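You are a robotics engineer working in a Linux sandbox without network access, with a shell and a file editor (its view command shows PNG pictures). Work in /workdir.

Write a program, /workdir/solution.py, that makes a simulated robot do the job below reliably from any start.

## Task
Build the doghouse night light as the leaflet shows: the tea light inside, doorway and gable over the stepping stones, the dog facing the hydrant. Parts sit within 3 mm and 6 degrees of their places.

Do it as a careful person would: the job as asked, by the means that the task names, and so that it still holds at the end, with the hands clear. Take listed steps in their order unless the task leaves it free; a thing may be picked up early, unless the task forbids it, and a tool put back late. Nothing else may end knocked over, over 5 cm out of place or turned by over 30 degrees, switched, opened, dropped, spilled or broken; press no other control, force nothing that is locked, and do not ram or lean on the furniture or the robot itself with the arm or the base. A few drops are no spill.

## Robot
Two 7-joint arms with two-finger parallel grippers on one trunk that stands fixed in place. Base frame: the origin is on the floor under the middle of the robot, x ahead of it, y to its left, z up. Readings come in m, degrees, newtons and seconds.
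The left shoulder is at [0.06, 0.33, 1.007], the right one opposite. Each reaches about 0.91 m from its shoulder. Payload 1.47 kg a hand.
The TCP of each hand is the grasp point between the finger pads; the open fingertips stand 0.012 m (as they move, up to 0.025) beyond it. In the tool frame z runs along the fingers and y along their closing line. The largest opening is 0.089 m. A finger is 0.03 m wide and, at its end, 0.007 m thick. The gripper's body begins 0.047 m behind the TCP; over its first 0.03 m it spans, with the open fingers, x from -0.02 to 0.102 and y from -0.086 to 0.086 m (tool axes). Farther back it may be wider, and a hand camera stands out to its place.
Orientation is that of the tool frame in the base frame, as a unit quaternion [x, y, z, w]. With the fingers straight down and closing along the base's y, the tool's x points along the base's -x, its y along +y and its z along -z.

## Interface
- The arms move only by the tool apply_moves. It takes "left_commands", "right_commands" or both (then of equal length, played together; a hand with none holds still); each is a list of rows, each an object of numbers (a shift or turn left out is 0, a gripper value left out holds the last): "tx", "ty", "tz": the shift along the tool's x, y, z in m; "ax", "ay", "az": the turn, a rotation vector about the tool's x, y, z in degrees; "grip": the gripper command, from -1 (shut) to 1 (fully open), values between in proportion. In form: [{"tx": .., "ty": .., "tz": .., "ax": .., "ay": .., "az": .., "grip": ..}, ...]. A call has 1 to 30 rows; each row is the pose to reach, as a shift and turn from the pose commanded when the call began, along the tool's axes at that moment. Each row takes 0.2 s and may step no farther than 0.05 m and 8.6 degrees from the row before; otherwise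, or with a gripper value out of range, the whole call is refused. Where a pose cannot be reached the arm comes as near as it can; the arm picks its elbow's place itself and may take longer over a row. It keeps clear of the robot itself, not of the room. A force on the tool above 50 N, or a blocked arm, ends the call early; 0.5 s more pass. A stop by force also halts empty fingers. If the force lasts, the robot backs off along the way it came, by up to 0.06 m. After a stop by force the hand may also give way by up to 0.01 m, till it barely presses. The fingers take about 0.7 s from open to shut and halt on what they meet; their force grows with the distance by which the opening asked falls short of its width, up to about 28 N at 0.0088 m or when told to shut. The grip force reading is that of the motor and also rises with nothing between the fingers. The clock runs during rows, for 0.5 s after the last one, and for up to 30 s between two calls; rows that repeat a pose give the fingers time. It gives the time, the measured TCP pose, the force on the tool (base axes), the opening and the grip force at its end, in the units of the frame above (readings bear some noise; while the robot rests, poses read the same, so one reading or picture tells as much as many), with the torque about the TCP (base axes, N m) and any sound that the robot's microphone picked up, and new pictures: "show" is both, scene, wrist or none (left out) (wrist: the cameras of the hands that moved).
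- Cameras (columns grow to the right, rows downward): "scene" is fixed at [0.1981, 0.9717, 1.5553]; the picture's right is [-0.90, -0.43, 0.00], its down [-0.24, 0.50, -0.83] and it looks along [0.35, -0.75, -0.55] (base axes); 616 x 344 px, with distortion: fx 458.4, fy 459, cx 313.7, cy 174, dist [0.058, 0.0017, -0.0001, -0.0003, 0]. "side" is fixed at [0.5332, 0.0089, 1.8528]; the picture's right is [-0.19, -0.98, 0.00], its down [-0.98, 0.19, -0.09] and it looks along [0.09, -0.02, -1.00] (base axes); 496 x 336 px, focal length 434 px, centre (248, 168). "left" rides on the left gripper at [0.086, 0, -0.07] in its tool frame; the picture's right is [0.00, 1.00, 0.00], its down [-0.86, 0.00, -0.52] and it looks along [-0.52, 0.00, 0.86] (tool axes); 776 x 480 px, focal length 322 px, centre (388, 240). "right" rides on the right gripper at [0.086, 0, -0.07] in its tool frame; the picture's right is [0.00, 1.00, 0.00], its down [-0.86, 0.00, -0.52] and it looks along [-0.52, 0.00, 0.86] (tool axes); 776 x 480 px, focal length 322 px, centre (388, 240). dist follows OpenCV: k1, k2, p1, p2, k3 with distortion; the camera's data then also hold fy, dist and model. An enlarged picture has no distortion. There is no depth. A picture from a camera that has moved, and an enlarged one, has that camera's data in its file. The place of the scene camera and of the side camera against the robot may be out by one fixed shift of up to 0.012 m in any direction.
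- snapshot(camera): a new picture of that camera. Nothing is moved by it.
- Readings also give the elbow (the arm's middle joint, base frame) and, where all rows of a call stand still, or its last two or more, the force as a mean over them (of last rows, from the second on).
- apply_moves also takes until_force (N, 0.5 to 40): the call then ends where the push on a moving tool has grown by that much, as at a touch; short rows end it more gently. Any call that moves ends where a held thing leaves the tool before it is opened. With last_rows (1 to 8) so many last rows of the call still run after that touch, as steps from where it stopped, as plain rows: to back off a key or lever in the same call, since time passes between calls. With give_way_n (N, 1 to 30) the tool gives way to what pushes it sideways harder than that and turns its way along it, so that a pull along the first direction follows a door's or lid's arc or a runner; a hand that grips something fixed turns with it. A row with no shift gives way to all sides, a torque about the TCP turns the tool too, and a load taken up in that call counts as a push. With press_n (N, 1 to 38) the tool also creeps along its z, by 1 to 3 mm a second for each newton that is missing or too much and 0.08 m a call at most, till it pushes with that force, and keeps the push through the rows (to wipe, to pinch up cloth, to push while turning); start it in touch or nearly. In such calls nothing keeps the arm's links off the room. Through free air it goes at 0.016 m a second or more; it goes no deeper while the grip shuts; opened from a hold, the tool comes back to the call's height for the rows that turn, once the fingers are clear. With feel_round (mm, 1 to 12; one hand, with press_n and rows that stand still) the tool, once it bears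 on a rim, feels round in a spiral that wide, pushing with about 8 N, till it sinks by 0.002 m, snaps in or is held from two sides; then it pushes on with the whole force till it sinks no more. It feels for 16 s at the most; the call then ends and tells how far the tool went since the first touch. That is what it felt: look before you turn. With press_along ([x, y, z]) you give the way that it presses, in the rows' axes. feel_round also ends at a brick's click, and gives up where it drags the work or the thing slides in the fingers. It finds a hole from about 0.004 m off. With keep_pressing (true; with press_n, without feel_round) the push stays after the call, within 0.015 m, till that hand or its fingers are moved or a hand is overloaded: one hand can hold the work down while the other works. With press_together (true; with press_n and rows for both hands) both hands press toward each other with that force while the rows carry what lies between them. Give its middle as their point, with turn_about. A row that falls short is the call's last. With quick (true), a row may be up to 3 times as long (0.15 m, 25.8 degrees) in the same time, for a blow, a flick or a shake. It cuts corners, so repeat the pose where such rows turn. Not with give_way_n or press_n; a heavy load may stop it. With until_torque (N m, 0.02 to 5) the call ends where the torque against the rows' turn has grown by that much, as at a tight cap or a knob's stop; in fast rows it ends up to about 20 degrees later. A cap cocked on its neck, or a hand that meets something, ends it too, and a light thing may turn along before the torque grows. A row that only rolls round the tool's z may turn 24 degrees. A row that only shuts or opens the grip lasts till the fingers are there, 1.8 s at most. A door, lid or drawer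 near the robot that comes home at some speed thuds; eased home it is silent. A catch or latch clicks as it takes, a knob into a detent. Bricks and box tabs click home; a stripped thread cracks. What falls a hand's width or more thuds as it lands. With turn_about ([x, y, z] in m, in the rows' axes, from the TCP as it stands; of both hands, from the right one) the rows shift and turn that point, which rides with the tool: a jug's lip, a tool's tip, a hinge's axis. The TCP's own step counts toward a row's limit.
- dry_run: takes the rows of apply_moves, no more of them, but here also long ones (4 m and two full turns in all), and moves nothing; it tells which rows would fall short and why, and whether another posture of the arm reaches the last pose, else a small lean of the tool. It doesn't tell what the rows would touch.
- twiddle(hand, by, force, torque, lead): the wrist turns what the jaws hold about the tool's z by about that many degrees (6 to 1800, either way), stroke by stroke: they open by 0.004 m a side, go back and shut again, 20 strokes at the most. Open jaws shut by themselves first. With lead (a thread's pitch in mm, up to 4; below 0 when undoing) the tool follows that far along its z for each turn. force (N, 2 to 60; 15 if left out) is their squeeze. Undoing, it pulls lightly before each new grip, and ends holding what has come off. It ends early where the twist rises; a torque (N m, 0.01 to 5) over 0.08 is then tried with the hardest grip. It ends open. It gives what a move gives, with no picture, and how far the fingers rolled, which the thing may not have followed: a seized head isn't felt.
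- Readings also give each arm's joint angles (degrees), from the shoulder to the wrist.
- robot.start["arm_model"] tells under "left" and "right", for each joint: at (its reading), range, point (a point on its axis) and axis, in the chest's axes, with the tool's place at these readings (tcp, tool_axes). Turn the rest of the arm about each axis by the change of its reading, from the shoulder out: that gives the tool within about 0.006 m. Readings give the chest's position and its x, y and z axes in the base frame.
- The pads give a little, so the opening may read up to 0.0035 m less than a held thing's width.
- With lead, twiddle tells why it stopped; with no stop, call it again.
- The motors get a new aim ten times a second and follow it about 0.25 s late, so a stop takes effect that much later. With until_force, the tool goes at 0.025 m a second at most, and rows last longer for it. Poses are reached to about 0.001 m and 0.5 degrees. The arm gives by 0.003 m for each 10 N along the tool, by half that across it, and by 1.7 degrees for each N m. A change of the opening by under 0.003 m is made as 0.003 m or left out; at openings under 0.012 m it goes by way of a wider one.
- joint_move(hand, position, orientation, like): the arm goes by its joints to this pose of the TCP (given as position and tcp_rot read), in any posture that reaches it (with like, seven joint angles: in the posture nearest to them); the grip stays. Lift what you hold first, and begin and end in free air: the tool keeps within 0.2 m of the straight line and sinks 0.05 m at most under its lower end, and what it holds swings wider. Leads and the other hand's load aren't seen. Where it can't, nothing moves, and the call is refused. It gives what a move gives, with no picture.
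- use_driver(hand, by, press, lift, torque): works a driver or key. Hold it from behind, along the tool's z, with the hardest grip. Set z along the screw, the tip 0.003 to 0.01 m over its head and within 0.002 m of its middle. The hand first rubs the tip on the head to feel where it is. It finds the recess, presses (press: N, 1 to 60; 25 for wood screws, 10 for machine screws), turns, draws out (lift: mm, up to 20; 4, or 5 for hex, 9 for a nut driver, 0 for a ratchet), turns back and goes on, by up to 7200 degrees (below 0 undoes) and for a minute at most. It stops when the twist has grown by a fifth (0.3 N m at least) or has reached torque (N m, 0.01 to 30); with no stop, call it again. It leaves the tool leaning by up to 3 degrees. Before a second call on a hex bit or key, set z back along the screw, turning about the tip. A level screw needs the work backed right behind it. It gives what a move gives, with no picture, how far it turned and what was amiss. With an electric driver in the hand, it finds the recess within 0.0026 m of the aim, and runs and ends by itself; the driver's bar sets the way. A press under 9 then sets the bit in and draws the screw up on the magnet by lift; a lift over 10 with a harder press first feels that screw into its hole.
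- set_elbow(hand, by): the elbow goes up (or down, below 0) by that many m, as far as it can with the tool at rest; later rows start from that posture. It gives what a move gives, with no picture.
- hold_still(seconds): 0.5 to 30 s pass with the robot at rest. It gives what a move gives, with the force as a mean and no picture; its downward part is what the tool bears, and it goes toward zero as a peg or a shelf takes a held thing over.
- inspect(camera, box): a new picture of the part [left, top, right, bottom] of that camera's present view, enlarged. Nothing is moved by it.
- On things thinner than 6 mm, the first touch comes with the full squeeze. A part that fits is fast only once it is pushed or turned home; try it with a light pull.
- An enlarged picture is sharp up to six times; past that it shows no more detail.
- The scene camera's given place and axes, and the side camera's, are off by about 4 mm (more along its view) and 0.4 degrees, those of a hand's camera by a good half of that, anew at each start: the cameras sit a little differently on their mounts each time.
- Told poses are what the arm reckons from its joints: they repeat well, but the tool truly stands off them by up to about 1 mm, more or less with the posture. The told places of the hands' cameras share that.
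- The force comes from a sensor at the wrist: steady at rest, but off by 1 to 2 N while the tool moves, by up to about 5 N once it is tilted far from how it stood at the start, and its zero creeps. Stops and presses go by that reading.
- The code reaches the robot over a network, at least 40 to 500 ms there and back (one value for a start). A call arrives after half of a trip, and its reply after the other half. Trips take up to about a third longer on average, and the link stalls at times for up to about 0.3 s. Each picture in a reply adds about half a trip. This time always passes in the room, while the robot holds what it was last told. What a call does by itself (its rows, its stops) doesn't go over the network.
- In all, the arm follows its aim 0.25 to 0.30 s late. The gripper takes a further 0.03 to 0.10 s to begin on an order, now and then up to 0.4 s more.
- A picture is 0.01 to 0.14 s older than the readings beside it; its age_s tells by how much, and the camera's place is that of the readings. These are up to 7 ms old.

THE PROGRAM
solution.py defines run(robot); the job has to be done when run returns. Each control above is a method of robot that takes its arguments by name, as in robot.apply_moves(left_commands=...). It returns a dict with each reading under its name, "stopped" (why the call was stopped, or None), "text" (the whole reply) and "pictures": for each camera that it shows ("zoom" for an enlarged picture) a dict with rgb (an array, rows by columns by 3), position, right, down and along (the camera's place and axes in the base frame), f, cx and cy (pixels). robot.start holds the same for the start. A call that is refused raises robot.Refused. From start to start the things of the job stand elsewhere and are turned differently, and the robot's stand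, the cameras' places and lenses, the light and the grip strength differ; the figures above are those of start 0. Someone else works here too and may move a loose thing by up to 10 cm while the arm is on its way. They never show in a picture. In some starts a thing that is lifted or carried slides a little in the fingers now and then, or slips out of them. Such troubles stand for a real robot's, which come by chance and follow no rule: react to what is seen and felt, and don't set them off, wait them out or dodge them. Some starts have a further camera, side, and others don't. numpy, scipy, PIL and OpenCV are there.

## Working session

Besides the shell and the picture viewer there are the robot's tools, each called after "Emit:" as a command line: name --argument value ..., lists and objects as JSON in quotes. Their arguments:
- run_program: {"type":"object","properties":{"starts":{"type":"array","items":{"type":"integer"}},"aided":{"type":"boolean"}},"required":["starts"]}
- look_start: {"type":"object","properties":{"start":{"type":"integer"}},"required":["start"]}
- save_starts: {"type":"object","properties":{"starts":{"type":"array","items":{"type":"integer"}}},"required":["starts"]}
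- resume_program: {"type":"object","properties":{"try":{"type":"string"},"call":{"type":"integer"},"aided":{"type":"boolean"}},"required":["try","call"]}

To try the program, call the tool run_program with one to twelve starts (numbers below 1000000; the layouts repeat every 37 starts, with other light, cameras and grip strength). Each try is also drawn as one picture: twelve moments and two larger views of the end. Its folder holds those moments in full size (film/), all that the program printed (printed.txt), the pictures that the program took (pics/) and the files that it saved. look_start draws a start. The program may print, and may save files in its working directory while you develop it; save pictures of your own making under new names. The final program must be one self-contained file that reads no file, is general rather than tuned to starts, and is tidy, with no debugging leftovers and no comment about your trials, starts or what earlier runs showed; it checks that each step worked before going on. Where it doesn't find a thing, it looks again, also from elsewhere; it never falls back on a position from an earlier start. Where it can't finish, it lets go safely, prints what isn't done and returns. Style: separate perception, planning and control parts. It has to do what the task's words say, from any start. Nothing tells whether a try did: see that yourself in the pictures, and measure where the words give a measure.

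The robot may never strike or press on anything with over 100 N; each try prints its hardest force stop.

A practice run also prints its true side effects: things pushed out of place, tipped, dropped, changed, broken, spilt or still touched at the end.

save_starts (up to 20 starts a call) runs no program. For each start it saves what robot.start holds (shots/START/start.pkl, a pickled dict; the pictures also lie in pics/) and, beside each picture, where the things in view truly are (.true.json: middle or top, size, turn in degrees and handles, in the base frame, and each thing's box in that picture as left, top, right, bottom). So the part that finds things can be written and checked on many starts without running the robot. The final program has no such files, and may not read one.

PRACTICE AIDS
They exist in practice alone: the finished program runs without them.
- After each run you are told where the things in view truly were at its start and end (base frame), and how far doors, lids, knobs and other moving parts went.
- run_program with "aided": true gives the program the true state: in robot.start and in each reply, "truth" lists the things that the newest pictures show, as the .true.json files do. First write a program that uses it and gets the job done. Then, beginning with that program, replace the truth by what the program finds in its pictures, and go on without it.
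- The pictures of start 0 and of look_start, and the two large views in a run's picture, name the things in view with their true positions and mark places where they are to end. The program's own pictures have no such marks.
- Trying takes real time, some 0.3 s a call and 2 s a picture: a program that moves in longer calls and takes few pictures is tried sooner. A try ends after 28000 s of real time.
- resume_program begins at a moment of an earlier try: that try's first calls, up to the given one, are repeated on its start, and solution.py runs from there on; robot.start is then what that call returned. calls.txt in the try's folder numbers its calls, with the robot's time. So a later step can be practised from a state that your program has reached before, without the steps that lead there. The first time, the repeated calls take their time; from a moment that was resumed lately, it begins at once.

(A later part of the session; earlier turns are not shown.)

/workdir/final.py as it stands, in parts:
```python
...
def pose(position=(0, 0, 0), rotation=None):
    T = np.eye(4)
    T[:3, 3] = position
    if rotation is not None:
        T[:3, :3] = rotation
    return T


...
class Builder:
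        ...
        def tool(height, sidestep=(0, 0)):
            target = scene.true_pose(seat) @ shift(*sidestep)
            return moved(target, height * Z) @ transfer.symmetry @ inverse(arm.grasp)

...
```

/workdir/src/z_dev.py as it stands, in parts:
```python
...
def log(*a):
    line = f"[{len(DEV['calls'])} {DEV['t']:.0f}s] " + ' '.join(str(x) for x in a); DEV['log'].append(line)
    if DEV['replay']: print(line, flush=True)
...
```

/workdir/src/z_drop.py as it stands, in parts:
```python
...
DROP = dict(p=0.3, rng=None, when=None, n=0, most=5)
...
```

Emit:
run_program --starts '[7,8,10,11,12,13,14,17]'

```text
start 7: the program ran to its end; ended at 1252 s after 461 calls; force stops 0; side effects: none; picture: runs/015_start7/film.png
truly, at the start (base frame, m): house post middle [0.745, -0.19, 0.794], turned -90.0 degrees; house post middle [0.745, -0.24, 0.794], turned -90.0 degrees; house post middle [0.745, -0.29, 0.794], turned -90.0 degrees; house post middle [0.745, -0.34, 0.794], turned -90.0 degrees; fence post middle [0.818, -0.374, 0.765], turned 87.0 degrees; fence post middle [0.718, -0.5, 0.765], turned -36.0 degrees; window wall middle [0.74, 0.155, 0.785], turned -90.0 degrees; window wall middle [0.74, 0.25, 0.785], turned -90.0 degrees; window wall middle [0.74, 0.345, 0.785], turned -90.0 degrees; doorway wall middle [0.655, 0.155, 0.785], turned -90.0 degrees; picket fence middle [0.655, 0.25, 0.77], turned -90.0 degrees; picket fence middle [0.655, 0.345, 0.77], turned -90.0 degrees; picket fence middle [0.565, 0.155, 0.77], turned -90.0 degrees; wooden dog middle [0.517, 0.164, 0.775], turned -45.0 degrees; bone sign middle [0.565, 0.345, 0.772], turned -90.0 degrees; doghouse roof middle [0.579, -0.259, 0.781],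 turned 8.0 degrees
truly, at the end (base frame, m): house post middle [0.685, 0.045, 0.797], turned -90.0 degrees; house post middle [0.61, 0.045, 0.797], turned -90.0 degrees; house post middle [0.685, -0.03, 0.797], turned -90.0 degrees; house post middle [0.61, -0.03, 0.797], turned -89.0 degrees; fence post middle [0.61, -0.105, 0.782], turned 90.0 degrees; fence post middle [0.685, -0.105, 0.782], turned -1.0 degrees; window wall middle [0.686, 0.007, 0.803], turned -90.0 degrees; window wall middle [0.648, 0.044, 0.803], turned 180.0 degrees; window wall middle [0.648, -0.03, 0.803], turned 180.0 degrees; doorway wall middle [0.61, 0.007, 0.803], turned -90.0 degrees; picket fence middle [0.61, -0.067, 0.788], turned -91.0 degrees; picket fence middle [0.647, -0.105, 0.788], turned 179.0 degrees; picket fence middle [0.685, -0.068, 0.788], turned -90.0 degrees; wooden dog middle [0.575, -0.058, 0.784], turned -90.0 degrees; bone sign middle [0.648, 0.008, 0.894], turned -91.0 degrees; doghouse roof middle [0.648, 0.008, 0.86], turned -90.0 degrees
window wall: stopped in row 10 (left hand): the held thing left the tool; the commanded pose is now the measured one
tree: the right arm was stopped on its way: the held thing left the tool (practice)
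The doghouse is built.
robot time 1252s, 461 calls

start 8: the program ran to its end; ended at 4034 s after 1377 calls; force stops 0; side effects: none; picture: runs/015_start8/film.png
truly, at the start (base frame, m): house post middle [0.695, -0.19, 0.794], turned -90.0 degrees; house post middle [0.695, -0.24, 0.794], turned -90.0 degrees; house post middle [0.695, -0.29, 0.794], turned -90.0 degrees; house post middle [0.695, -0.34, 0.794], turned -90.0 degrees; fence post middle [0.555, -0.439, 0.776], turned -63.0 degrees; fence post middle [0.73, -0.414, 0.776], turned 21.0 degrees; window wall middle [0.69, 0.155, 0.785], turned -90.0 degrees; window wall middle [0.69, 0.25, 0.785], turned -90.0 degrees; window wall middle [0.69, 0.345, 0.785], turned -90.0 degrees; doorway wall middle [0.605, 0.155, 0.785], turned -90.0 degrees; picket fence middle [0.605, 0.25, 0.77], turned -90.0 degrees; picket fence middle [0.605, 0.345, 0.77], turned -90.0 degrees; picket fence middle [0.515, 0.155, 0.77], turned -90.0 degrees; wooden dog middle [0.746, 0.255, 0.764], turned -150.0 degrees; bone sign middle [0.515, 0.345, 0.772], turned -90.0 degrees; doghouse roof middle [0.482, -0.248, 0.781], turned 167.0 degrees
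truly, at the end (base frame, m): house post middle [0.636, 0.045, 0.797], turned -90.0 degrees; house post middle [0.561, 0.045, 0.797], turned -90.0 degrees; house post middle [0.636, -0.03, 0.797], turned -91.0 degrees; house post middle [0.561, -0.03, 0.797], turned -90.0 degrees; fence post middle [0.636, -0.105, 0.782], turned 0.0 degrees; fence post middle [0.561, -0.105, 0.782], turned 89.0 degrees; window wall middle [0.636, 0.008, 0.803], turned -90.0 degrees; window wall middle [0.599, 0.045, 0.803], turned -179.0 degrees; window wall middle [0.605, 0.345, 0.786], turned 90.0 degrees; doorway wall middle [0.561, 0.007, 0.803], turned -91.0 degrees; picket fence middle [0.599, -0.106, 0.788], turned 0.0 degrees; picket fence middle [0.515, 0.155, 0.77], turned -90.0 degrees; picket fence middle [0.636, -0.068, 0.788], turned -89.0 degrees; wooden dog middle [0.746, 0.255, 0.764], turned -150.0 degrees; bone sign middle [0.586, -0.232, 0.815], turned -97.0 degrees; doghouse roof middle [0.586, -0.232, 0.781], turned -97.0 degrees
tea light: something is not where it was
doorway wall: it slipped out of the jaws
picket fence: the left arm was stopped on its way: the held thing left the tool (practice)
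picket fence: stopped in row 6 (right hand): the held thing left the tool; the commanded pose is now the measured one
picket fence: it slipped out of the jaws
picket fence: the right arm was stopped on its way: stopped in row 10 (right hand): the held thing left the tool; the commanded pose is now the measured one
picket fence: the right arm was stopped on its way: stopped in row 13 (right hand): the held thing left the tool; the commanded pose is now the measured one
picket fence: the right arm was stopped on its way: stopped in row 20 (right hand): the held thing left the tool; the commanded pose is now the measured one
window wall: the left arm was stopped on its way: the held thing left the tool (practice)
tree: the right arm was stopped on its way: the held thing left the tool (practice)
tree: the right arm finds no way
tree: the right arm finds no way
house post: the left arm was stopped on its way: stopped in row 5 (left hand): the held thing left the tool; the commanded pose is now the measured one
house post: the left arm finds no way
house post: no room for the fingers with this hold
window wall: it does not sit right
window wall: stopped in row 10 (left hand): the held thing left the tool; the commanded pose is now the measured one
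window wall: stopped in row 10 (left hand): the held thing left the tool; the commanded pose is now the measured one
Not in place: window wall, picket fence, picket fence, roof, bone sign, dog, hydrant
robot time 4034s, 1377 calls

start 10: the program ran to its end; ended at 15372 s after 5980 calls; force stops 0; side effects: none; picture: runs/015_start10/film.png
truly, at the start (base frame, m): house post middle [0.695, -0.14, 0.794], turned -90.0 degrees; house post middle [0.695, -0.19, 0.794], turned -90.0 degrees; house post middle [0.695, -0.24, 0.794], turned -90.0 degrees; house post middle [0.695, -0.29, 0.794], turned -90.0 degrees; fence post middle [0.716, -0.447, 0.765], turned 68.0 degrees; fence post middle [0.79, -0.315, 0.765], turned 167.0 degrees; window wall middle [0.69, 0.205, 0.785], turned -90.0 degrees; window wall middle [0.69, 0.3, 0.785], turned -90.0 degrees; window wall middle [0.69, 0.395, 0.785], turned -90.0 degrees; doorway wall middle [0.605, 0.205, 0.785], turned -90.0 degrees; picket fence middle [0.605, 0.3, 0.77], turned -90.0 degrees; picket fence middle [0.605, 0.395, 0.77], turned -90.0 degrees; picket fence middle [0.515, 0.205, 0.77], turned -90.0 degrees; wooden dog middle [0.707, 0.472, 0.764], turned -21.0 degrees; bone sign middle [0.515, 0.395, 0.772], turned -90.0 degrees; doghouse roof middle [0.573, -0.19, 0.781], turned -122.0 degrees
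truly, at the end (base frame, m): house post middle [0.671, 0.096, 0.797], turned -91.0 degrees; house post middle [0.596, 0.1, 0.797], turned -3.0 degrees; house post middle [0.668, 0.021, 0.797], turned -93.0 degrees; house post middle [0.593, 0.024, 0.797], turned -94.0 degrees; fence post middle [0.716, -0.447, 0.765], turned 68.0 degrees; fence post middle [0.79, -0.315, 0.765], turned 167.0 degrees; window wall middle [0.631, 0.022, 0.803], turned -138.0 degrees; window wall middle [0.633, 0.098, 0.803], turned -3.0 degrees; window wall middle [0.69, 0.205, 0.786], turned -90.0 degrees; doorway wall middle [0.604, 0.205, 0.786], turned -90.0 degrees; picket fence middle [0.605, 0.3, 0.77], turned -90.0 degrees; picket fence middle [0.605, 0.395, 0.77], turned -90.0 degrees; picket fence middle [0.515, 0.205, 0.77], turned -90.0 degrees; wooden dog middle [0.708, 0.472, 0.764], turned -21.0 degrees; bone sign middle [0.515, 0.395, 0.772], turned -90.0 degrees; doghouse roof middle [0.481, -0.226, 0.781], turned -122.0 degrees
 the held thing left the tool; the commanded pose is now the measured one
window wall: the left arm finds no way
window wall: it does not sit right
window wall: it does not go in
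window wall: it does not go in
window wall: it does not go in
window wall: it does not go in
window wall: the left arm was stopped on its way: stopped in row 7 (left hand): the held thing left the tool; the commanded pose is now the measured one
window wall: no room for the fingers with this hold
window wall: the left arm was stopped on its way: stopped in row 21 (left hand): the held thing left the tool; the commanded pose is now the measured one
window wall: it does not go in
window wall: it does not sit right
window wall: no room for the fingers with this hold
window wall: it does not sit right
window wall: the left arm was stopped on its way: stopped in row 14 (left hand): the held thing left the tool; the commanded pose is now the measured one
window wall: the left arm was stopped on its way: stopped in row 6 (left hand): the held thing left the tool; the commanded pose is now the measured one
window wall: it does not sit right
window wall: it does not go in
window wall: it does not show in the hand
window wall: the left arm was stopped on its way: stopped in row 7 (left hand): the held thing left the tool; the commanded pose is now the measured one
window wall: stopped in row 10 (left hand): the held thing left the tool; the commanded pose is now the measured one
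window wall: the left arm finds no way
window wall: the left arm finds no way
window wall: it does not go in
window wall: it does not go in
window wall: the left arm finds no way
window wall: it does not go in
window wall: stopped in row 10 (left hand): the held thing left the tool; the commanded pose is now the measured one
window wall: it does not go in
window wall: it does not go in
window wall: it does not go in
window wall: stopped in row 10 (left hand): the held thing left the tool; the commanded pose is now the measured one
window wall: the left arm was stopped on its way: stopped in row 1 (left hand): the held thing left the tool; the commanded pose is now the measured one
window wall: it does not go in
window wall: it does not go in
window wall: it does not go in
window wall: it does not go in
window wall: it does not go in
Not in place: window wall, window wall, doorway wall, fence post, fence post, picket fence, picket fence, picket fence, roof, bone sign, tree, dog, hydrant
robot time 15372s, 5980 calls

start 11: the program ran to its end; ended at 2094 s after 786 calls; force stops 0; side effects: none; picture: runs/015_start11/film.png
truly, at the start (base frame, m): house post middle [0.695, -0.09, 0.794], turned -90.0 degrees; house post middle [0.695, -0.14, 0.794], turned -90.0 degrees; house post middle [0.695, -0.19, 0.794], turned -90.0 degrees; house post middle [0.695, -0.24, 0.794], turned -90.0 degrees; fence post middle [0.558, -0.253, 0.776], turned -75.0 degrees; fence post middle [0.486, -0.36, 0.776], turned 82.0 degrees; window wall middle [0.69, 0.255, 0.785], turned -90.0 degrees; window wall middle [0.69, 0.35, 0.785], turned -90.0 degrees; window wall middle [0.69, 0.445, 0.785], turned -90.0 degrees; doorway wall middle [0.605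, 0.255, 0.785], turned -90.0 degrees; picket fence middle [0.605, 0.35, 0.77], turned -90.0 degrees; picket fence middle [0.605, 0.445, 0.77], turned -90.0 degrees; picket fence middle [0.515, 0.255, 0.77], turned -90.0 degrees; wooden dog middle [0.775, 0.334, 0.764], turned 111.0 degrees; bone sign middle [0.515, 0.445, 0.772], turned -90.0 degrees; doghouse roof middle [0.477, -0.151, 0.781], turned -85.0 degrees
truly, at the end (base frame, m): house post middle [0.635, 0.144, 0.797], turned -90.0 degrees; house post middle [0.56, 0.145, 0.797], turned -90.0 degrees; house post middle [0.635, 0.069, 0.797], turned -91.0 degrees; house post middle [0.559, 0.069, 0.797], turned 0.0 degrees; fence post middle [0.635, -0.006, 0.782], turned -90.0 degrees; fence post middle [0.559, -0.006, 0.782], turned 90.0 degrees; window wall middle [0.635, 0.107, 0.803], turned -90.0 degrees; window wall middle [0.597, 0.069, 0.803], turned 180.0 degrees; window wall middle [0.597, 0.145, 0.803], turned -180.0 degrees; doorway wall middle [0.56, 0.108, 0.803], turned -90.0 degrees; picket fence middle [0.635, 0.031, 0.788], turned -91.0 degrees; picket fence middle [0.597, -0.006, 0.788], turned -180.0 degrees; picket fence middle [0.559, 0.031, 0.788], turned -90.0 degrees; wooden dog middle [0.525, 0.042, 0.784], turned -90.0 degrees; bone sign middle [0.598, 0.107, 0.894], turned -90.0 degrees; doghouse roof middle [0.598, 0.107, 0.86], turned -90.0 degrees
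house post: the right arm was stopped on its way: the held thing left the tool (practice)
window wall: the left arm was stopped on its way: the held thing left the tool (practice)
window wall: the left arm was stopped on its way: the held thing left the tool (practice)
window wall: the left arm was stopped on its way: the held thing left the tool (practice)
doorway wall: it slipped out of the jaws
bone sign: it does not sit right
tree: the left arm was stopped on its way: stopped in row 15 (left hand): the held thing left the tool; the commanded pose is now the measured one
The doghouse is built.
robot time 2094s, 786 calls

start 12: the program ran to its end; ended at 2001 s after 737 calls; force stops 0; side effects: none; picture: runs/015_start12/film.png
truly, at the start (base frame, m): house post middle [0.695, -0.24, 0.794], turned -90.0 degrees; house post middle [0.695, -0.29, 0.794], turned -90.0 degrees; house post middle [0.695, -0.34, 0.794], turned -90.0 degrees; house post middle [0.695, -0.39, 0.794], turned -90.0 degrees; fence post middle [0.591, -0.211, 0.776], turned -103.0 degrees; fence post middle [0.547, -0.495, 0.776], turned -101.0 degrees; window wall middle [0.69, 0.105, 0.785], turned -90.0 degrees; window wall middle [0.69, 0.2, 0.785], turned -90.0 degrees; window wall middle [0.69, 0.295, 0.785], turned -90.0 degrees; doorway wall middle [0.605, 0.105, 0.785], turned -90.0 degrees; picket fence middle [0.605, 0.2, 0.77], turned -90.0 degrees; picket fence middle [0.605, 0.295, 0.77], turned -90.0 degrees; picket fence middle [0.515, 0.105, 0.77], turned -90.0 degrees; wooden dog middle [0.759, 0.314, 0.764], turned -133.0 degrees; bone sign middle [0.515, 0.295, 0.772], turned -90.0 degrees; doghouse roof middle [0.607, -0.309, 0.781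], turned 103.0 degrees
truly, at the end (base frame, m): house post middle [0.635, -0.005, 0.797], turned -90.0 degrees; house post middle [0.56, -0.005, 0.797], turned -90.0 degrees; house post middle [0.635, -0.08, 0.797], turned -89.0 degrees; house post middle [0.56, -0.08, 0.797], turned -90.0 degrees; fence post middle [0.56, -0.155, 0.782], turned 180.0 degrees; fence post middle [0.635, -0.155, 0.782], turned -89.0 degrees; window wall middle [0.635, -0.043, 0.804], turned -90.0 degrees; window wall middle [0.597, -0.005, 0.803], turned 180.0 degrees; window wall middle [0.597, -0.08, 0.803], turned 179.0 degrees; doorway wall middle [0.559, -0.043, 0.803], turned -90.0 degrees; picket fence middle [0.598, -0.156, 0.788], turned 0.0 degrees; picket fence middle [0.559, -0.117, 0.788], turned -90.0 degrees; picket fence middle [0.635, -0.118, 0.788], turned -90.0 degrees; wooden dog middle [0.525, -0.107, 0.784], turned -90.0 degrees; bone sign middle [0.599, -0.043, 0.894], turned -90.0 degrees; doghouse roof middle [0.599, -0.043, 0.86], turned 90.0 degrees
house post: the right arm was stopped on its way: the held thing left the tool (practice)
fence post: the right arm was stopped on its way: the held thing left the tool (practice)
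picket fence: the left arm was stopped on its way: the held thing left the tool (practice)
picket fence: it slipped out of the jaws
picket fence: the right arm was stopped on its way: the held thing left the tool (practice)
picket fence: stopped in row 8 (left hand): the held thing left the tool; the commanded pose is now the measured one
tree: it slipped out of the jaws
tree: the right arm was stopped on its way: stopped in row 5 (right hand): the held thing left the tool; the commanded pose is now the measured one
dog: it does not sit right
hydrant: the right arm was stopped on its way: stopped in row 13 (right hand): the held thing left the tool; the commanded pose is now the measured one
The doghouse is built.
robot time 2001s, 737 calls

start 13: the program ran to its end; ended at 1697 s after 653 calls; force stops 0; side effects: none; picture: runs/015_start13/film.png
truly, at the start (base frame, m): house post middle [0.695, -0.09, 0.794], turned -90.0 degrees; house post middle [0.695, -0.14, 0.794], turned -90.0 degrees; house post middle [0.695, -0.19, 0.794], turned -90.0 degrees; house post middle [0.695, -0.24, 0.794], turned -90.0 degrees; fence post middle [0.767, -0.375, 0.765], turned -34.0 degrees; fence post middle [0.758, -0.265, 0.765], turned -46.0 degrees; window wall middle [0.69, 0.255, 0.785], turned -90.0 degrees; window wall middle [0.69, 0.35, 0.785], turned -90.0 degrees; window wall middle [0.69, 0.445, 0.785], turned -90.0 degrees; doorway wall middle [0.605, 0.255, 0.785], turned -90.0 degrees; picket fence middle [0.605, 0.35, 0.77], turned -90.0 degrees; picket fence middle [0.605, 0.445, 0.77], turned -90.0 degrees; picket fence middle [0.515, 0.255, 0.77], turned -90.0 degrees; wooden dog middle [0.511, 0.543, 0.764], turned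 57.0 degrees; bone sign middle [0.515, 0.445, 0.772], turned -90.0 degrees; doghouse roof middle [0.468, -0.155, 0.781], turned -108.0 degrees
truly, at the end (base frame, m): house post middle [0.635, 0.145, 0.797], turned -90.0 degrees; house post middle [0.56, 0.145, 0.797], turned -89.0 degrees; house post middle [0.635, 0.07, 0.797], turned -91.0 degrees; house post middle [0.56, 0.07, 0.797], turned -90.0 degrees; fence post middle [0.561, -0.005, 0.782], turned 0.0 degrees; fence post middle [0.635, -0.005, 0.782], turned 0.0 degrees; window wall middle [0.636, 0.107, 0.803], turned -90.0 degrees; window wall middle [0.598, 0.145, 0.803], turned 179.0 degrees; window wall middle [0.598, 0.07, 0.803], turned -180.0 degrees; doorway wall middle [0.56, 0.108, 0.803], turned -90.0 degrees; picket fence middle [0.635, 0.032, 0.788], turned -90.0 degrees; picket fence middle [0.598, -0.006, 0.788], turned 0.0 degrees; picket fence middle [0.561, 0.032, 0.788], turned -90.0 degrees; wooden dog middle [0.525, 0.042, 0.784], turned -90.0 degrees; bone sign middle [0.598, 0.107, 0.894], turned 90.0 degrees; doghouse roof middle [0.598, 0.107, 0.86], turned -90.0 degrees
bone sign: it slipped out of the jaws
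bone sign: the right arm was stopped on its way: the held thing left the tool (practice)
bone sign: something is not where it was
tree: it slipped out of the jaws
tree: the right arm was stopped on its way: stopped in row 5 (right hand): the held thing left the tool; the commanded pose is now the measured one
dog: it slipped out of the jaws
hydrant: it slipped out of the jaws
The doghouse is built.
robot time 1697s, 653 calls

start 14: the program ran to its end; ended at 1964 s after 706 calls; force stops 0; side effects: none; picture: runs/015_start14/film.png
truly, at the start (base frame, m): house post middle [0.695, -0.09, 0.794], turned -90.0 degrees; house post middle [0.695, -0.14, 0.794], turned -90.0 degrees; house post middle [0.695, -0.19, 0.794], turned -90.0 degrees; house post middle [0.695, -0.24, 0.794], turned -90.0 degrees; fence post middle [0.695, 0.03, 0.776], turned -30.0 degrees; fence post middle [0.579, -0.145, 0.776], turned 11.0 degrees; window wall middle [0.69, 0.255, 0.785], turned -90.0 degrees; window wall middle [0.69, 0.35, 0.785], turned -90.0 degrees; window wall middle [0.69, 0.445, 0.785], turned -90.0 degrees; doorway wall middle [0.605, 0.255, 0.785], turned -90.0 degrees; picket fence middle [0.605, 0.35, 0.77], turned -90.0 degrees; picket fence middle [0.605, 0.445, 0.77], turned -90.0 degrees; picket fence middle [0.515, 0.255, 0.77], turned -90.0 degrees; wooden dog middle [0.423, 0.396, 0.764], turned 20.0 degrees; bone sign middle [0.515, 0.445, 0.772], turned -90.0 degrees; doghouse roof middle [0.469, -0.202, 0.781], turned -167.0 degrees
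truly, at the end (base frame, m): house post middle [0.636, 0.145, 0.797], turned -90.0 degrees; house post middle [0.56, 0.145, 0.797], turned -91.0 degrees; house post middle [0.636, 0.07, 0.797], turned -90.0 degrees; house post middle [0.561, 0.07, 0.797], turned -89.0 degrees; fence post middle [0.56, -0.005, 0.782], turned 179.0 degrees; fence post middle [0.635, -0.005, 0.782], turned 1.0 degrees; window wall middle [0.598, 0.07, 0.803], turned 180.0 degrees; window wall middle [0.636, 0.108, 0.803], turned -90.0 degrees; window wall middle [0.598, 0.145, 0.803], turned 179.0 degrees; doorway wall middle [0.56, 0.107, 0.803], turned -90.0 degrees; picket fence middle [0.636, 0.032, 0.788], turned -90.0 degrees; picket fence middle [0.561, 0.033, 0.788], turned -90.0 degrees; picket fence middle [0.598, -0.005, 0.788], turned -1.0 degrees; wooden dog middle [0.525, 0.042, 0.784], turned -90.0 degrees; bone sign middle [0.599, 0.107, 0.894], turned -90.0 degrees; doghouse roof middle [0.598, 0.107, 0.86], turned -90.0 degrees
window wall: the left arm was stopped on its way: the held thing left the tool (practice)
window wall: the left arm was stopped on its way: the held thing left the tool (practice)
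fence post: the left arm was stopped on its way: the held thing left the tool (practice)
fence post: it slipped out of the jaws
picket fence: the left arm was stopped on its way: the held thing left the tool (practice)
picket fence: it does not sit right
The doghouse is built.
robot time 1964s, 706 calls

start 17: the program ran to its end; ended at 2765 s after 1064 calls; force stops 0; side effects: none; picture: runs/015_start17/film.png
truly, at the start (base frame, m): house post middle [0.695, -0.14, 0.794], turned -90.0 degrees; house post middle [0.695, -0.19, 0.794], turned -90.0 degrees; house post middle [0.695, -0.24, 0.794], turned -90.0 degrees; house post middle [0.695, -0.29, 0.794], turned -90.0 degrees; fence post middle [0.58, -0.201, 0.776], turned -103.0 degrees; fence post middle [0.76, -0.316, 0.765], turned -113.0 degrees; window wall middle [0.69, 0.205, 0.785], turned -90.0 degrees; window wall middle [0.69, 0.3, 0.785], turned -90.0 degrees; window wall middle [0.69, 0.395, 0.785], turned -90.0 degrees; doorway wall middle [0.605, 0.205, 0.785], turned -90.0 degrees; picket fence middle [0.605, 0.3, 0.77], turned -90.0 degrees; picket fence middle [0.605, 0.395, 0.77], turned -90.0 degrees; picket fence middle [0.515, 0.205, 0.77], turned -90.0 degrees; wooden dog middle [0.79, 0.288, 0.764], turned -98.0 degrees; bone sign middle [0.515, 0.395, 0.772], turned -90.0 degrees; doghouse roof middle [0.487, -0.205, 0.781], turned -102.0 degrees
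truly, at the end (base frame, m): house post middle [0.635, 0.095, 0.797], turned -90.0 degrees; house post middle [0.56, 0.095, 0.797], turned -89.0 degrees; house post middle [0.635, 0.02, 0.797], turned -90.0 degrees; house post middle [0.56, 0.02, 0.797], turned -87.0 degrees; fence post middle [0.56, -0.055, 0.782], turned -90.0 degrees; fence post middle [0.635, -0.055, 0.782], turned -90.0 degrees; window wall middle [0.69, 0.204, 0.786], turned -90.0 degrees; window wall middle [0.597, 0.095, 0.803], turned -180.0 degrees; window wall middle [0.618, -0.175, 0.753], turned 180.0 degrees; doorway wall middle [0.56, 0.058, 0.803], turned -90.0 degrees; picket fence middle [0.578, 0.054, 0.785], turned 97.0 degrees; picket fence middle [0.635, -0.018, 0.788], turned -90.0 degrees; picket fence middle [0.598, -0.055, 0.788], turned -179.0 degrees; wooden dog middle [0.515, 0.298, 0.779], turned -90.0 degrees; bone sign middle [0.515, 0.395, 0.772], turned -90.0 degrees; doghouse roof middle [0.481, -0.285, 0.781], turned -101.0 degrees
picket fence: the right arm was stopped on its way: the held thing left the tool (practice)
picket fence: the left arm was stopped on its way: the held thing left the tool (practice)
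picket fence: it slipped out of the jaws
picket fence: none is in sight
picket fence: none is in sight
picket fence: the right arm finds no way
picket fence: it slipped out of the jaws
window wall: it slipped out of the jaws
Not in place: window wall, window wall, picket fence, roof, bone sign, tree, dog, hydrant
robot time 2765s, 1064 calls
```

```bash
cd /workdir && cat > lg.sh <<'E'
#!/bin/bash
# lg.sh RUN FROM TO [regex]
sed -e 's/the force on the tool.*//' -e "s/cams.*//" -e 's/; the commanded pose.*//' runs/$1/log.txt | awk -v a=${2:-0} -v b=${3:-99999} '{c=substr($1,2)+0} c>=a && c<=b' | grep -E "${4:-TAKE|TROUBLE|DROP|AUDIT|PLATE|study|search|SET DOWN|plan|seated False|elbow|unfold|REFUSED|Trace|Error}" | cut -c1-${W:-190}
E
chmod +x lg.sh; ./lg.sh 015_start17 250 | head -120
```

```text
[266 610s] TAKE picket fence right at [-85, 150, -1] w5 lean 0/0 cost 3.0 -> seat [35, -72, 0]
[275 632s] DROP picket fence at [633. -14. 875.]
[278 637s] TROUBLE the right arm was stopped on its way: the held thing left the tool (practice)
[285 656s] search 1s [('picket fence', ([97, -32, -17], 90, np.float64(0.7)))]
[290 674s] study picket fence 2 [97, -32, -17] tilt 90 moved 0.6 0deg credit 0.87
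[296 688s] AUDIT 3 of 11 unbuilt [] 1.8s
[296 688s] TAKE picket fence left at [5, 340, -1] w5 lean 0/0 cost 3.3 -> seat [35, -72, 0]
[315 743s] TAKE picket fence left at [5, 245, -1] w5 lean 1/0 cost 3.1 -> seat [-40, -72, 0]
[323 770s] DROP picket fence at [592.  76. 882.]
[326 774s] TROUBLE the left arm was stopped on its way: the held thing left the tool (practice)
[332 790s] search 2s [('picket fence', False)]
[354 838s] search 5s [('picket fence', False)]
[361 866s] AUDIT 3 of 12 unbuilt [] 1.8s
[361 866s] TAKE picket fence left at [98, -32, -17] w65 lean 1/0 cost 12.8 -> mat [-118, -61, -18]
[383 927s] study picket fence 2 [-134, -57, -17] tilt 90 moved 2.0 0deg credit 0.82
[383 927s] TAKE picket fence right at [-134, -57, -17] w65 lean 60/30 cost 23.8 -> rack [-85, 150, -18]
[401 966s] TAKE picket fence left at [-85, 150, -1] w5 lean 0/0 cost 3.2 -> seat [-40, -72, 0]
[411 996s] DROP picket fence at [560. -17. 874.]
[415 998s] TROUBLE it slipped out of the jaws
[421 1010s] search 4s [('picket fence', ([-9, 44, 33], 90, np.float64(0.55))), ('picket fence', ([-8, 44, 33], 90, np.float64(0.6)))]
[427 1035s] study picket fence 2 LOST
[430 1041s] study picket fence 2 LOST
[438 1065s] search 5s [('picket fence', ([-40, -98, 30], 29, np.float64(0.66))), ('picket fence', False)]
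[444 1083s] search 2s [('picket fence', ([-10, -34, 47], 89, np.float64(0.48)))]
[448 1094s] study picket fence 2 [-40, -86, 37] tilt 30 moved 13.9 1deg credit 0.79
[452 1104s] study picket fence 2 LOST
[462 1136s] AUDIT 3 of 12 unbuilt [] 1.9s
[468 1151s] search 2s [('picket fence', ([-47, -42, 29], 119, np.float64(0.53)))]
[472 1162s] study picket fence 2 LOST
[479 1181s] search 2s [('picket fence', False)]
[503 1238s] search 6s [('picket fence', False)]
[503 1238s] TAKE picket fence right at [-40, -86, 37] w5 lean 29/0 cost 4.3 -> seat [-40, -72, 0]
[532 1315s] search 2s [('picket fence', False)]
[558 1380s] search 6s [('picket fence', False)]
[558 1380s]    plan 0s False
[558 1380s] TROUBLE none is in sight
[565 1412s] search 2s [('picket fence', False)]
[591 1481s] search 6s [('picket fence', False)]
[597 1507s] AUDIT 3 of 13 unbuilt [] 2.6s
[604 1531s] search 2s [('picket fence', False)]
[609 1541s]    elbow left [ -3. -70.  47. 159.   2.  48.  20.] -> [ 41. -47.  12. 155. -46.  65.  60.]
[627 1576s] search 7s [('picket fence', False)]
[627 1576s]    plan 0s False
[627 1576s] TROUBLE none is in sight
[632 1598s] search 2s [('picket fence', ([35, -58, 17], 0, np.float64(0.46)))]
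[637 1616s] study picket fence 2 [35, -58, 17] tilt 1 moved 0.2 0deg credit 0.48
[643 1631s] AUDIT 3 of 13 unbuilt [] 2.2s
[643 1631s] TAKE window wall right at [-3, -35, 33] w5 lean 0/0 cost 3.2 -> rack [-85, 150, -18]
[649 1656s] TROUBLE the right arm finds no way
[649 1656s] SET DOWN window wall
[649 1656s] TROUBLE the right arm finds no way
[657 1674s] study window wall 2 [18, -230, -17] tilt 90 moved 46.9 89deg credit 0.84
[665 1699s] AUDIT 3 of 12 unbuilt [] 2.3s
[665 1699s]    plan 9s True
[665 1699s] TAKE window wall left at [35, 3, 33] w5 lean 0/0 cost 2.6 -> rack [90, 150, -18]
[683 1750s]    plan 9s True
[683 1750s] TAKE picket fence left at [-40, -72, 17] w5 lean 0/0 cost 2.6 -> rack [5, 150, -18]
[692 1791s] DROP picket fence at [604. 206. 803.]
[696 1793s] TROUBLE it slipped out of the jaws
[702 1807s] search 1s [('picket fence', ([5, 150, -1], 0, np.float64(0.72)))]
[706 1818s] study picket fence 2 [5, 150, -1] tilt 1 moved 0.4 0deg credit 0.89
[713 1840s] AUDIT 3 of 10 unbuilt [] 2.2s
[713 1840s] TAKE picket fence left at [5, 150, -1] w5 lean 15/15 cost 4.3 -> seat [-3, -110, 0]
[731 1884s] TAKE dog left at [189, 233, -7] w60 lean 16/15 cost 13.1 -> rack [-85, 245, -5]
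[740 1912s] DROP dog at [515. 297. 812.]
[744 1914s] TROUBLE it slipped out of the jaws
[751 1932s] search 1s [('dog', ([-86, 242, 8], 1, np.float64(0.64)))]
[756 1946s] study dog 2 [-85, 242, 7] tilt 1 moved 0.7 1deg credit 0.72
[763 1970s] AUDIT 3 of 11 unbuilt [] 2.5s
[763 1970s] TAKE roof right at [-113, -260, 10] w16 lean 0/0 cost 2.6 -> mat [-120, -356, -13]
[782 2017s] study roof 2 [-120, -355, 10] tilt 0 moved 0.2 0deg credit 0.95
[782 2017s]    plan 8s True
[782 2017s] TAKE roof right at [-120, -355, 10] w16 lean 0/0 cost 2.8 -> mat [-120, -251, -13]
[805 2077s] study roof 2 [-120, -252, 10] tilt 0 moved 0.9 0deg credit 0.93
[805 2077s] TAKE roof right at [-120, -252, 10] w16 lean 0/0 cost 2.9 -> mat [-120, -341, -13]
[826 2126s] study roof 2 [-120, -340, 10] tilt 0 moved 0.2 0deg credit 0.95
[826 2126s] TAKE roof right at [-120, -340, 10] w16 lean 0/0 cost 2.6 -> mat [-120, -251, -13]
[849 2186s] study roof 2 [-120, -252, 10] tilt 0 moved 1.2 0deg credit 0.93
[849 2186s] TAKE roof right at [-120, -252, 10] w16 lean 0/0 cost 2.8 -> mat [-120, -341, -13]
[867 2233s] study roof 2 [-120, -340, 10] tilt 0 moved 0.2 0deg credit 0.96
[867 2233s] TAKE roof right at [-120, -340, 10] w16 lean 0/0 cost 2.6 -> mat [-120, -251, -13]
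[890 2293s] study roof 2 [-120, -252, 10] tilt 0 moved 1.1 0deg credit 0.93
[890 2293s] TAKE roof right at [-120, -252, 10] w16 lean 0/0 cost 2.8 -> mat [-120, -341, -13]
[908 2340s] study roof 2 [-120, -341, 10] tilt 0 moved 0.5 0deg credit 0.96
[908 2340s] TAKE roof right at [-120, -341, 10] w16 lean 0/0 cost 2.6 -> mat [-120, -251, -13]
[928 2398s] study roof 2 [-119, -252, 10] tilt 0 moved 0.9 0deg credit 0.94
[928 2398s] TAKE roof right at [-119, -252, 10] w16 lean 0/0 cost 2.8 -> mat [-120, -341, -13]
[946 2446s] study roof 2 [-119, -341, 10] tilt 0 moved 0.3 0deg credit 0.95
[946 2446s] TAKE roof right at [-119, -341, 10] w16 lean 0/0 cost 2.6 -> mat [-120, -251, -13]
[966 2504s] study roof 2 [-120, -252, 10] tilt 0 moved 0.9 0deg credit 0.93
[966 2504s] TAKE roof right at [-120, -252, 10] w16 lean 0/0 cost 2.9 -> mat [-120, -341, -13]
[987 2553s] study roof 2 [-119, -340, 10] tilt 0 moved 0.3 0deg credit 0.96
[987 2553s] TAKE roof right at [-119, -340, 10] w16 lean 0/0 cost 2.6 -> mat [-120, -251, -13]
[1010 2613s] study roof 2 [-120, -252, 10] tilt 0 moved 0.9 0deg credit 0.94
[1010 2613s] TAKE roof right at [-120, -252, 10] w16 lean 0/0 cost 2.9 -> mat [-120, -341, -13]
[1028 2660s] study roof 2 [-120, -340, 10] tilt 0 moved 0.6 0deg credit 0.96
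[1028 2660s] TAKE roof right at [-120, -340, 10] w16 lean 0/0 cost 2.6 -> mat [-120, -251, -13]
[1048 2717s] study roof 2 [-120, -252, 10] tilt 0 moved 1.1 1deg credit 0.93
[1048 2717s] TAKE roof right at [-120, -252, 10] w16 lean 0/0 cost 2.8 -> mat [-120, -341, -13]
```

View /workdir/runs/015_start17/film.png

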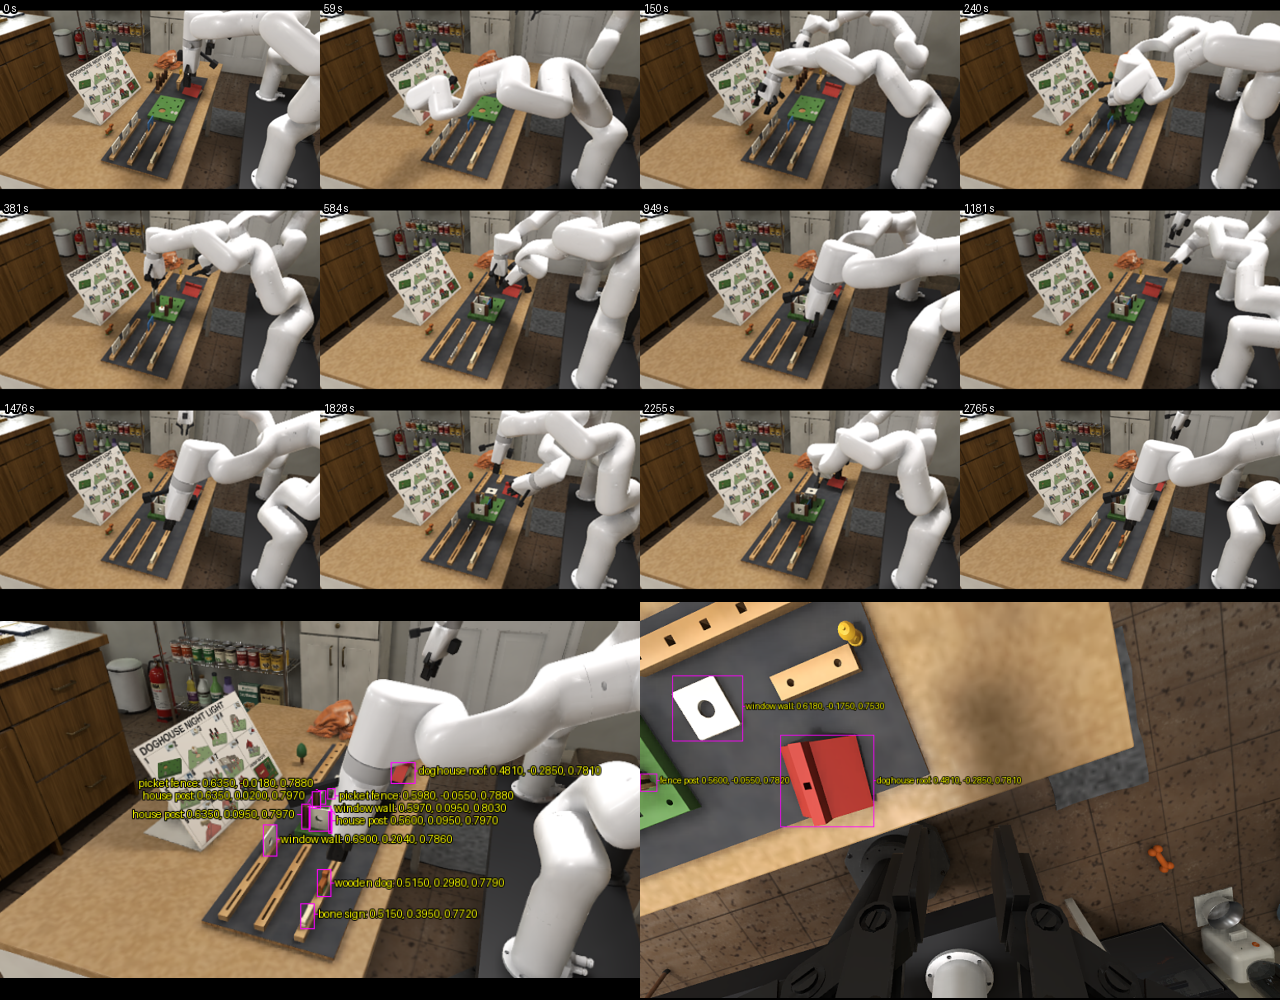

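```bash
cd /workdir && for d in runs/01[45]*; do echo $d takes $(grep -c TAKE $d/log.txt) real $(grep "cmd" $d/log.txt | grep -c "left the tool") drops $(grep -c DROP $d/log.txt); done; W=170 ./lg.sh 015_start8 230 | head -150
```

```text
runs/014_start0 takes 21 real 0 drops 0
runs/014_start1 takes 20 real 1 drops 0
runs/014_start15 takes 20 real 0 drops 0
runs/014_start2 takes 20 real 0 drops 0
runs/014_start25 takes 30 real 3 drops 0
runs/014_start3 takes 15 real 2 drops 0
runs/014_start4 takes 22 real 2 drops 0
runs/014_start6 takes 19 real 0 drops 0
runs/015_start10 takes 227 real 12 drops 5
runs/015_start11 takes 30 real 1 drops 5
runs/015_start12 takes 29 real 3 drops 5
runs/015_start13 takes 26 real 1 drops 5
runs/015_start14 takes 29 real 0 drops 5
runs/015_start17 takes 38 real 0 drops 5
runs/015_start7 takes 20 real 2 drops 1
runs/015_start8 takes 55 real 7 drops 5
[234 580s] DROP doorway wall at [561.   8. 889.]
[238 582s] TROUBLE it slipped out of the jaws
[245 603s] search 1s [('doorway wall', ([-40, 2, 33], 0, np.float64(0.94)))]
[250 621s] study doorway wall 2 [-40, 2, 33] tilt 0 moved 0.2 0deg credit 0.88
[257 640s] AUDIT 3 of 8 unbuilt [] 1.2s
[257 640s] TAKE fence post right at [-45, -444, 5] w18 lean 0/0 cost 3.4 -> seat [35, -110, 0]
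[272 668s] TAKE fence post right at [130, -419, 5] w18 lean 0/0 cost 3.3 -> seat [-40, -110, 0]
[288 699s] TAKE picket fence right at [-85, 150, -1] w5 lean 0/0 cost 2.8 -> seat [35, -72, 0]
[307 746s] TAKE picket fence left at [5, 245, -1] w5 lean 0/0 cost 3.5 -> seat [-40, -72, 0]
[317 774s] DROP picket fence at [568. -53. 875.]
[320 779s] TROUBLE the left arm was stopped on its way: the held thing left the tool (practice)
[327 798s] search 1s [('picket fence', ([8, -69, 21], 102, np.float64(0.87)))]
[332 813s] study picket fence 2 [8, -69, 21] tilt 102 moved 0.1 0deg credit 0.84
[338 828s] AUDIT 3 of 12 unbuilt [] 1.9s
[338 828s] TAKE picket fence left at [5, 340, -1] w5 lean 0/0 cost 3.4 -> seat [-40, -72, 0]
[356 880s]    elbow right [-33. -30.  99. 147. -66.  43.  98.] -> [-51. -12. 118. 146. -78.  60. 104.]
[358 886s]    unfold right True [-53.  35. 138. 148. -82. 104.  84.]
[368 909s] TAKE window wall left at [-3, -35, 32] w5 lean 0/0 cost 3.1 -> rack [90, 245, -18]
[392 975s] TAKE picket fence right at [7, -69, 20] w34 lean 18/15 cost 15.2 -> mat [-82, -369, -17]
[399 993s] TROUBLE stopped in row 6 (right hand): the held thing left the tool
[407 1016s] search 1s [('picket fence', ([10, -69, 22], 100, np.float64(0.66)))]
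[412 1033s] study picket fence 2 [10, -69, 22] tilt 100 moved 0.1 0deg credit 0.87
[418 1049s] AUDIT 3 of 12 unbuilt [] 2.0s
[418 1049s] TAKE picket fence right at [10, -69, 22] w34 lean 10/30 cost 18.1 -> mat [-83, -370, -17]
[438 1101s] study picket fence 2 [-75, -385, -17] tilt 90 moved 0.6 0deg credit 0.90
[438 1101s] TAKE picket fence right at [-75, -385, -17] w65 lean 60/30 cost 23.6 -> rack [90, 150, -18]
[451 1143s] DROP picket fence at [690. 156. 803.]
[455 1145s] TROUBLE it slipped out of the jaws
[461 1162s] search 4s [('picket fence', ([69, 151, -9], 126, np.float64(0.53)))]
[465 1175s] study picket fence 2 [69, 151, -9] tilt 125 moved 0.2 0deg credit 0.91
[472 1196s] AUDIT 3 of 12 unbuilt [] 2.1s
[472 1196s] TAKE picket fence right at [69, 151, -9] w65 lean 20/15 cost 15.1 -> mat [-75, -368, -18]
[481 1223s] TROUBLE the right arm was stopped on its way: stopped in row 10 (right hand): the held thing left the tool
[487 1236s] search 1s [('picket fence', ([142, 0, -20], 76, np.float64(0.8)))]
[492 1255s] study picket fence 2 [142, 0, -20] tilt 76 moved 0.2 0deg credit 0.92
[499 1279s] AUDIT 3 of 12 unbuilt [] 2.3s
[499 1279s] TAKE picket fence right at [142, 0, -20] w65 lean 32/45 cost 17.7 -> rack [5, 245, -18]
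[509 1308s] TROUBLE the right arm was stopped on its way: stopped in row 13 (right hand): the held thing left the tool
[515 1320s] search 1s [('picket fence', ([124, 29, -18], 90, np.float64(0.83)))]
[520 1335s] study picket fence 2 [124, 29, -17] tilt 90 moved 0.3 0deg credit 0.87
[526 1353s] AUDIT 3 of 12 unbuilt [] 2.2s
[526 1353s] TAKE picket fence right at [124, 29, -17] w34 lean 15/15 cost 17.0 -> mat [-83, -370, -17]
[535 1381s] TROUBLE the right arm was stopped on its way: stopped in row 20 (right hand): the held thing left the tool
[541 1395s] search 1s [('picket fence', ([-78, -382, -17], 90, np.float64(0.86)))]
[545 1408s]    unfold right True [ 61. -29. -56. 119. -24.  79. 134.]
[547 1413s] study picket fence 2 [-78, -382, -17] tilt 90 moved 0.1 0deg credit 0.86
[554 1436s] AUDIT 3 of 12 unbuilt [] 2.4s
[554 1436s] TAKE picket fence right at [-78, -382, -17] w65 lean 60/30 cost 23.5 -> rack [90, 150, -18]
[573 1482s] TAKE picket fence left at [90, 150, -1] w5 lean 1/0 cost 3.4 -> seat [-3, -110, 0]
[591 1527s] TAKE window wall left at [90, 245, 14] w5 lean 0/0 cost 3.0 -> seat [-3, -35, 0]
[598 1545s] DROP window wall at [648.  68. 904.]
[601 1550s] TROUBLE the left arm was stopped on its way: the held thing left the tool (practice)
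[608 1571s] search 1s [('window wall', ([163, 49, -22], 98, np.float64(0.8)))]
[613 1589s] study window wall 2 [163, 49, -22] tilt 99 moved 0.2 0deg credit 0.94
[621 1615s] AUDIT 3 of 13 unbuilt [] 2.4s
[621 1615s] TAKE window wall left at [163, 49, -22] w65 lean 22/60 cost 25.5 -> rack [5, 150, -18]
[639 1656s] TAKE window wall right at [5, 150, 14] w5 lean 15/15 cost 3.9 -> seat [-3, -35, 0]
[642 1664s]    unfold left True [  71.  -41.  -40.  152. -101.   46.  -81.]
[666 1728s] AUDIT 3 of 14 unbuilt [] 2.9s
[666 1728s] TAKE roof right at [-118, -253, 10] w16 lean 0/0 cost 3.7 -> seat [-3, 2, 66]
[687 1773s] TAKE bone sign left at [-85, 340, 1] w12 lean 0/0 cost 2.9 -> seat [-2, 2, 119]
[705 1814s] TAKE tree right at [10, -233, -3] w34 lean 30/60 cost 12.1 -> seat [-3, -79, 0]
[715 1848s] DROP tree at [584. -94. 910.]
[718 1853s] TROUBLE the right arm was stopped on its way: the held thing left the tool (practice)
[724 1871s] search 1s [('tree', False)]
[748 1928s] search 3s [('tree', False)]
[755 1958s] AUDIT 3 of 16 unbuilt [('house post', [35, -35, 0])] 2.6s
[761 1975s] search 1s [('tree', False)]
[781 2028s]    elbow right [ 27. -42.  39. 150. -35.  59.  97.] -> [ 56. -32.  16. 148. -50.  72. 110.]
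[787 2044s] search 3s [('tree', ([-8, -96, 29], 132, np.float64(0.7)))]
[791 2062s] study house post 2 [35, -35, 25] tilt 0 moved 1.9 1deg credit 0.91
[795 2074s] study tree 2 [-8, -95, 29] tilt 131 moved 0.2 1deg credit 0.76
[795 2074s]    plan 79s True
[795 2074s] TAKE house post right at [35, -35, 25] w18 lean 30/30 cost 13.0 -> rack [95, -195, -3]
[804 2128s] TROUBLE the right arm finds no way
[804 2128s] SET DOWN house post
[825 2184s] AUDIT 3 of 15 unbuilt [('roof', [-3, 2, 66]), ('bone sign', [-2, 2, 119])] 2.0s
[829 2194s] study roof 2 [-3, 2, 93] tilt 5 moved 4.6 5deg credit 0.91
[833 2201s] study bone sign 2 [0, 2, 128] tilt 5 moved 4.8 6deg credit 0.84
[833 2201s]    plan 63s True
[833 2201s] TAKE picket fence right at [-40, -72, 17] w5 lean 30/30 cost 12.6 -> rack [-85, 150, -18]
[852 2276s]    plan 29s True
[852 2276s] TAKE roof right at [-4, 2, 93] w16 lean 5/0 cost 4.2 -> mat [-15, -236, -13]
[862 2334s] TROUBLE the right arm finds no way
[862 2334s] SET DOWN roof
[875 2365s] study roof 2 [-14, -236, 10] tilt 0 moved 0.2 0deg credit 0.84
[881 2383s] AUDIT 3 of 12 unbuilt [('window wall', [-3, -35, 0])] 2.4s
[885 2394s] study window wall 2 LOST
[891 2412s] search 1s [('window wall', ([6, -40, 32], 168, np.float64(0.75)))]
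[895 2423s] study window wall 2 [5, -40, 32] tilt 90 moved 0.3 90deg credit 0.64
[895 2423s] TAKE tree right at [-8, -94, 29] w34 lean 4/45 cost 20.7 -> mat [-84, -429, -3]
[918 2479s] study tree 2 [-90, -400, -3] tilt 90 moved 0.5 0deg credit 0.87
[918 2479s] TAKE tree right at [-90, -400, -3] w34 lean 45/45 cost 10.5 -> seat [-3, -79, 0]
[951 2563s] TAKE window wall left at [6, -40, 32] w5 lean 32/60 cost 11.7 -> rack [5, 340, -18]
[962 2596s] TROUBLE the left arm was stopped on its way: stopped in row 5 (left hand): the held thing left the tool
[969 2616s] search 2s [('window wall', ([3, -51, 37], 24, np.float64(0.89)))]
[974 2636s] study window wall 2 [3, -51, 37] tilt 24 moved 0.2 0deg credit 0.95
[981 2658s] AUDIT 3 of 12 unbuilt [('picket fence', [-3, -110, 0])] 2.4s
[987 2679s] study picket fence 2 [12, -110, 17] tilt 0 moved 14.9 1deg credit 0.71
[987 2679s] TAKE window wall left at [3, -51, 37] w5 lean 34/15 cost 7.4 -> rack [90, 150, -18]
[995 2701s] TROUBLE the left arm finds no way
[995 2701s] SET DOWN window wall
[1019 2764s] AUDIT 3 of 11 unbuilt [] 2.5s
[1019 2764s] TAKE house post right at [95, -195, 23] w18 lean 15/15 cost 3.7 -> seat [35, -35, 0]
[1031 2794s] TROUBLE no room for the fingers with this hold
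[1031 2794s] SET DOWN house post
[1048 2838s] AUDIT 3 of 11 unbuilt [] 2.3s
[1048 2838s] TAKE house post right at [95, -195, 23] w18 lean 15/15 cost 4.4 -> seat [35, -35, 0]
[1072 2900s]    plan 102s True
[1072 2900s] TAKE window wall left at [5, 149, 15] w5 lean 15/15 cost 3.3 -> rack [5, 245, -18]
[1089 2968s]    plan 122s True
[1089 2968s] TAKE window wall left at [4, 245, 15] w5 lean 15/15 cost 2.5 -> rack [5, 340, -18]
[1105 3024s]   seated False arm said (0.30 -0.14 0.18 | -0.03 -0.16 -0.10) seen (0.47 -9.46 -1.14 | -8.20 -0.23 -0.03) credit 0.62
[1105 3024s] TROUBLE it does not sit right
[1111 3040s] study window wall 2 [5, 340, 15] tilt 180 moved 5.0 8deg credit 0.94
[1118 3063s] AUDIT 3 of 12 unbuilt [] 2.7s
[1118 3063s]    plan 42s True
[1118 3063s] TAKE window wall left at [5, 340, 15] w5 lean 0/0 cost 2.9 -> rack [5, 245, -18]
[1135 3130s]    plan 149s True
[1135 3130s] TAKE window wall left at [5, 245, 14] w5 lean 0/0 cost 2.1 -> rack [5, 340, -18]
[1151 3187s]    plan 40s True
[1151 3187s] TAKE window wall left at [5, 340, 14] w5 lean 0/0 cost 2.1 -> rack [5, 245, -18]
[1170 3258s]    plan 147s True
[1170 3258s] TAKE window wall left at [5, 245, 15] w5 lean 0/0 cost 2.1 -> rack [5, 340, -18]
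[1186 3317s]    plan 42s True
[1186 3317s] TAKE window wall left at [5, 341, 14] w5 lean 0/0 cost 2.1 -> rack [5, 245, -18]
[1203 3384s]    plan 149s True
[1203 3384s] TAKE window wall left at [5, 244, 15] w5 lean 0/0 cost 2.1 -> rack [5, 340, -18]
[1219 3441s]    plan 42s True
[1219 3441s] TAKE window wall left at [5, 340, 13] w5 lean 1/0 cost 2.1 -> rack [5, 245, -18]
[1237 3509s]    plan 150s True
[1237 3509s] TAKE window wall left at [5, 245, 15] w5 lean 0/0 cost 2.1 -> rack [5, 340, -18]
[1243 3550s] TROUBLE stopped in row 10 (left hand): the held thing left the tool
[1251 3575s] search 1s [('window wall', ([5, 245, 14], 180, np.float64(0.86)))]
[1257 3593s] study window wall 2 [5, 245, 14] tilt 180 moved 0.4 0deg credit 0.92
[1265 3618s] AUDIT 3 of 12 unbuilt [] 2.4s
[1265 3618s]    plan 132s True
[1265 3618s] TAKE window wall left at [5, 245, 14] w5 lean 15/15 cost 2.9 -> rack [5, 340, -18]
[1282 3682s]    plan 41s True
[1282 3682s] TAKE window wall left at [4, 340, 15] w5 lean 15/15 cost 2.5 -> rack [5, 245, -18]
[1288 3724s] TROUBLE stopped in row 10 (left hand): the held thing left the tool
[1294 3738s] search 1s [('window wall', ([5, 340, 15], 0, np.float64(0.85)))]
[1297 3744s] study window wall 2 [5, 340, 15] tilt 0 moved 0.3 0deg credit 0.94
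[1304 3765s] AUDIT 3 of 12 unbuilt [] 2.6s
[1304 3765s]    plan 38s True
[1304 3765s] TAKE window wall left at [5, 340, 15] w5 lean 0/0 cost 2.5 -> rack [5, 245, -18]
[1321 3824s]    plan 136s True
[1321 3824s] TAKE window wall left at [5, 244, 14] w5 lean 0/0 cost 2.1 -> rack [5, 340, -18]
[1337 3880s]    plan 36s True
[1337 3880s] TAKE window wall left at [5, 340, 14] w5 lean 0/0 cost 2.2 -> rack [5, 245, -18]
```

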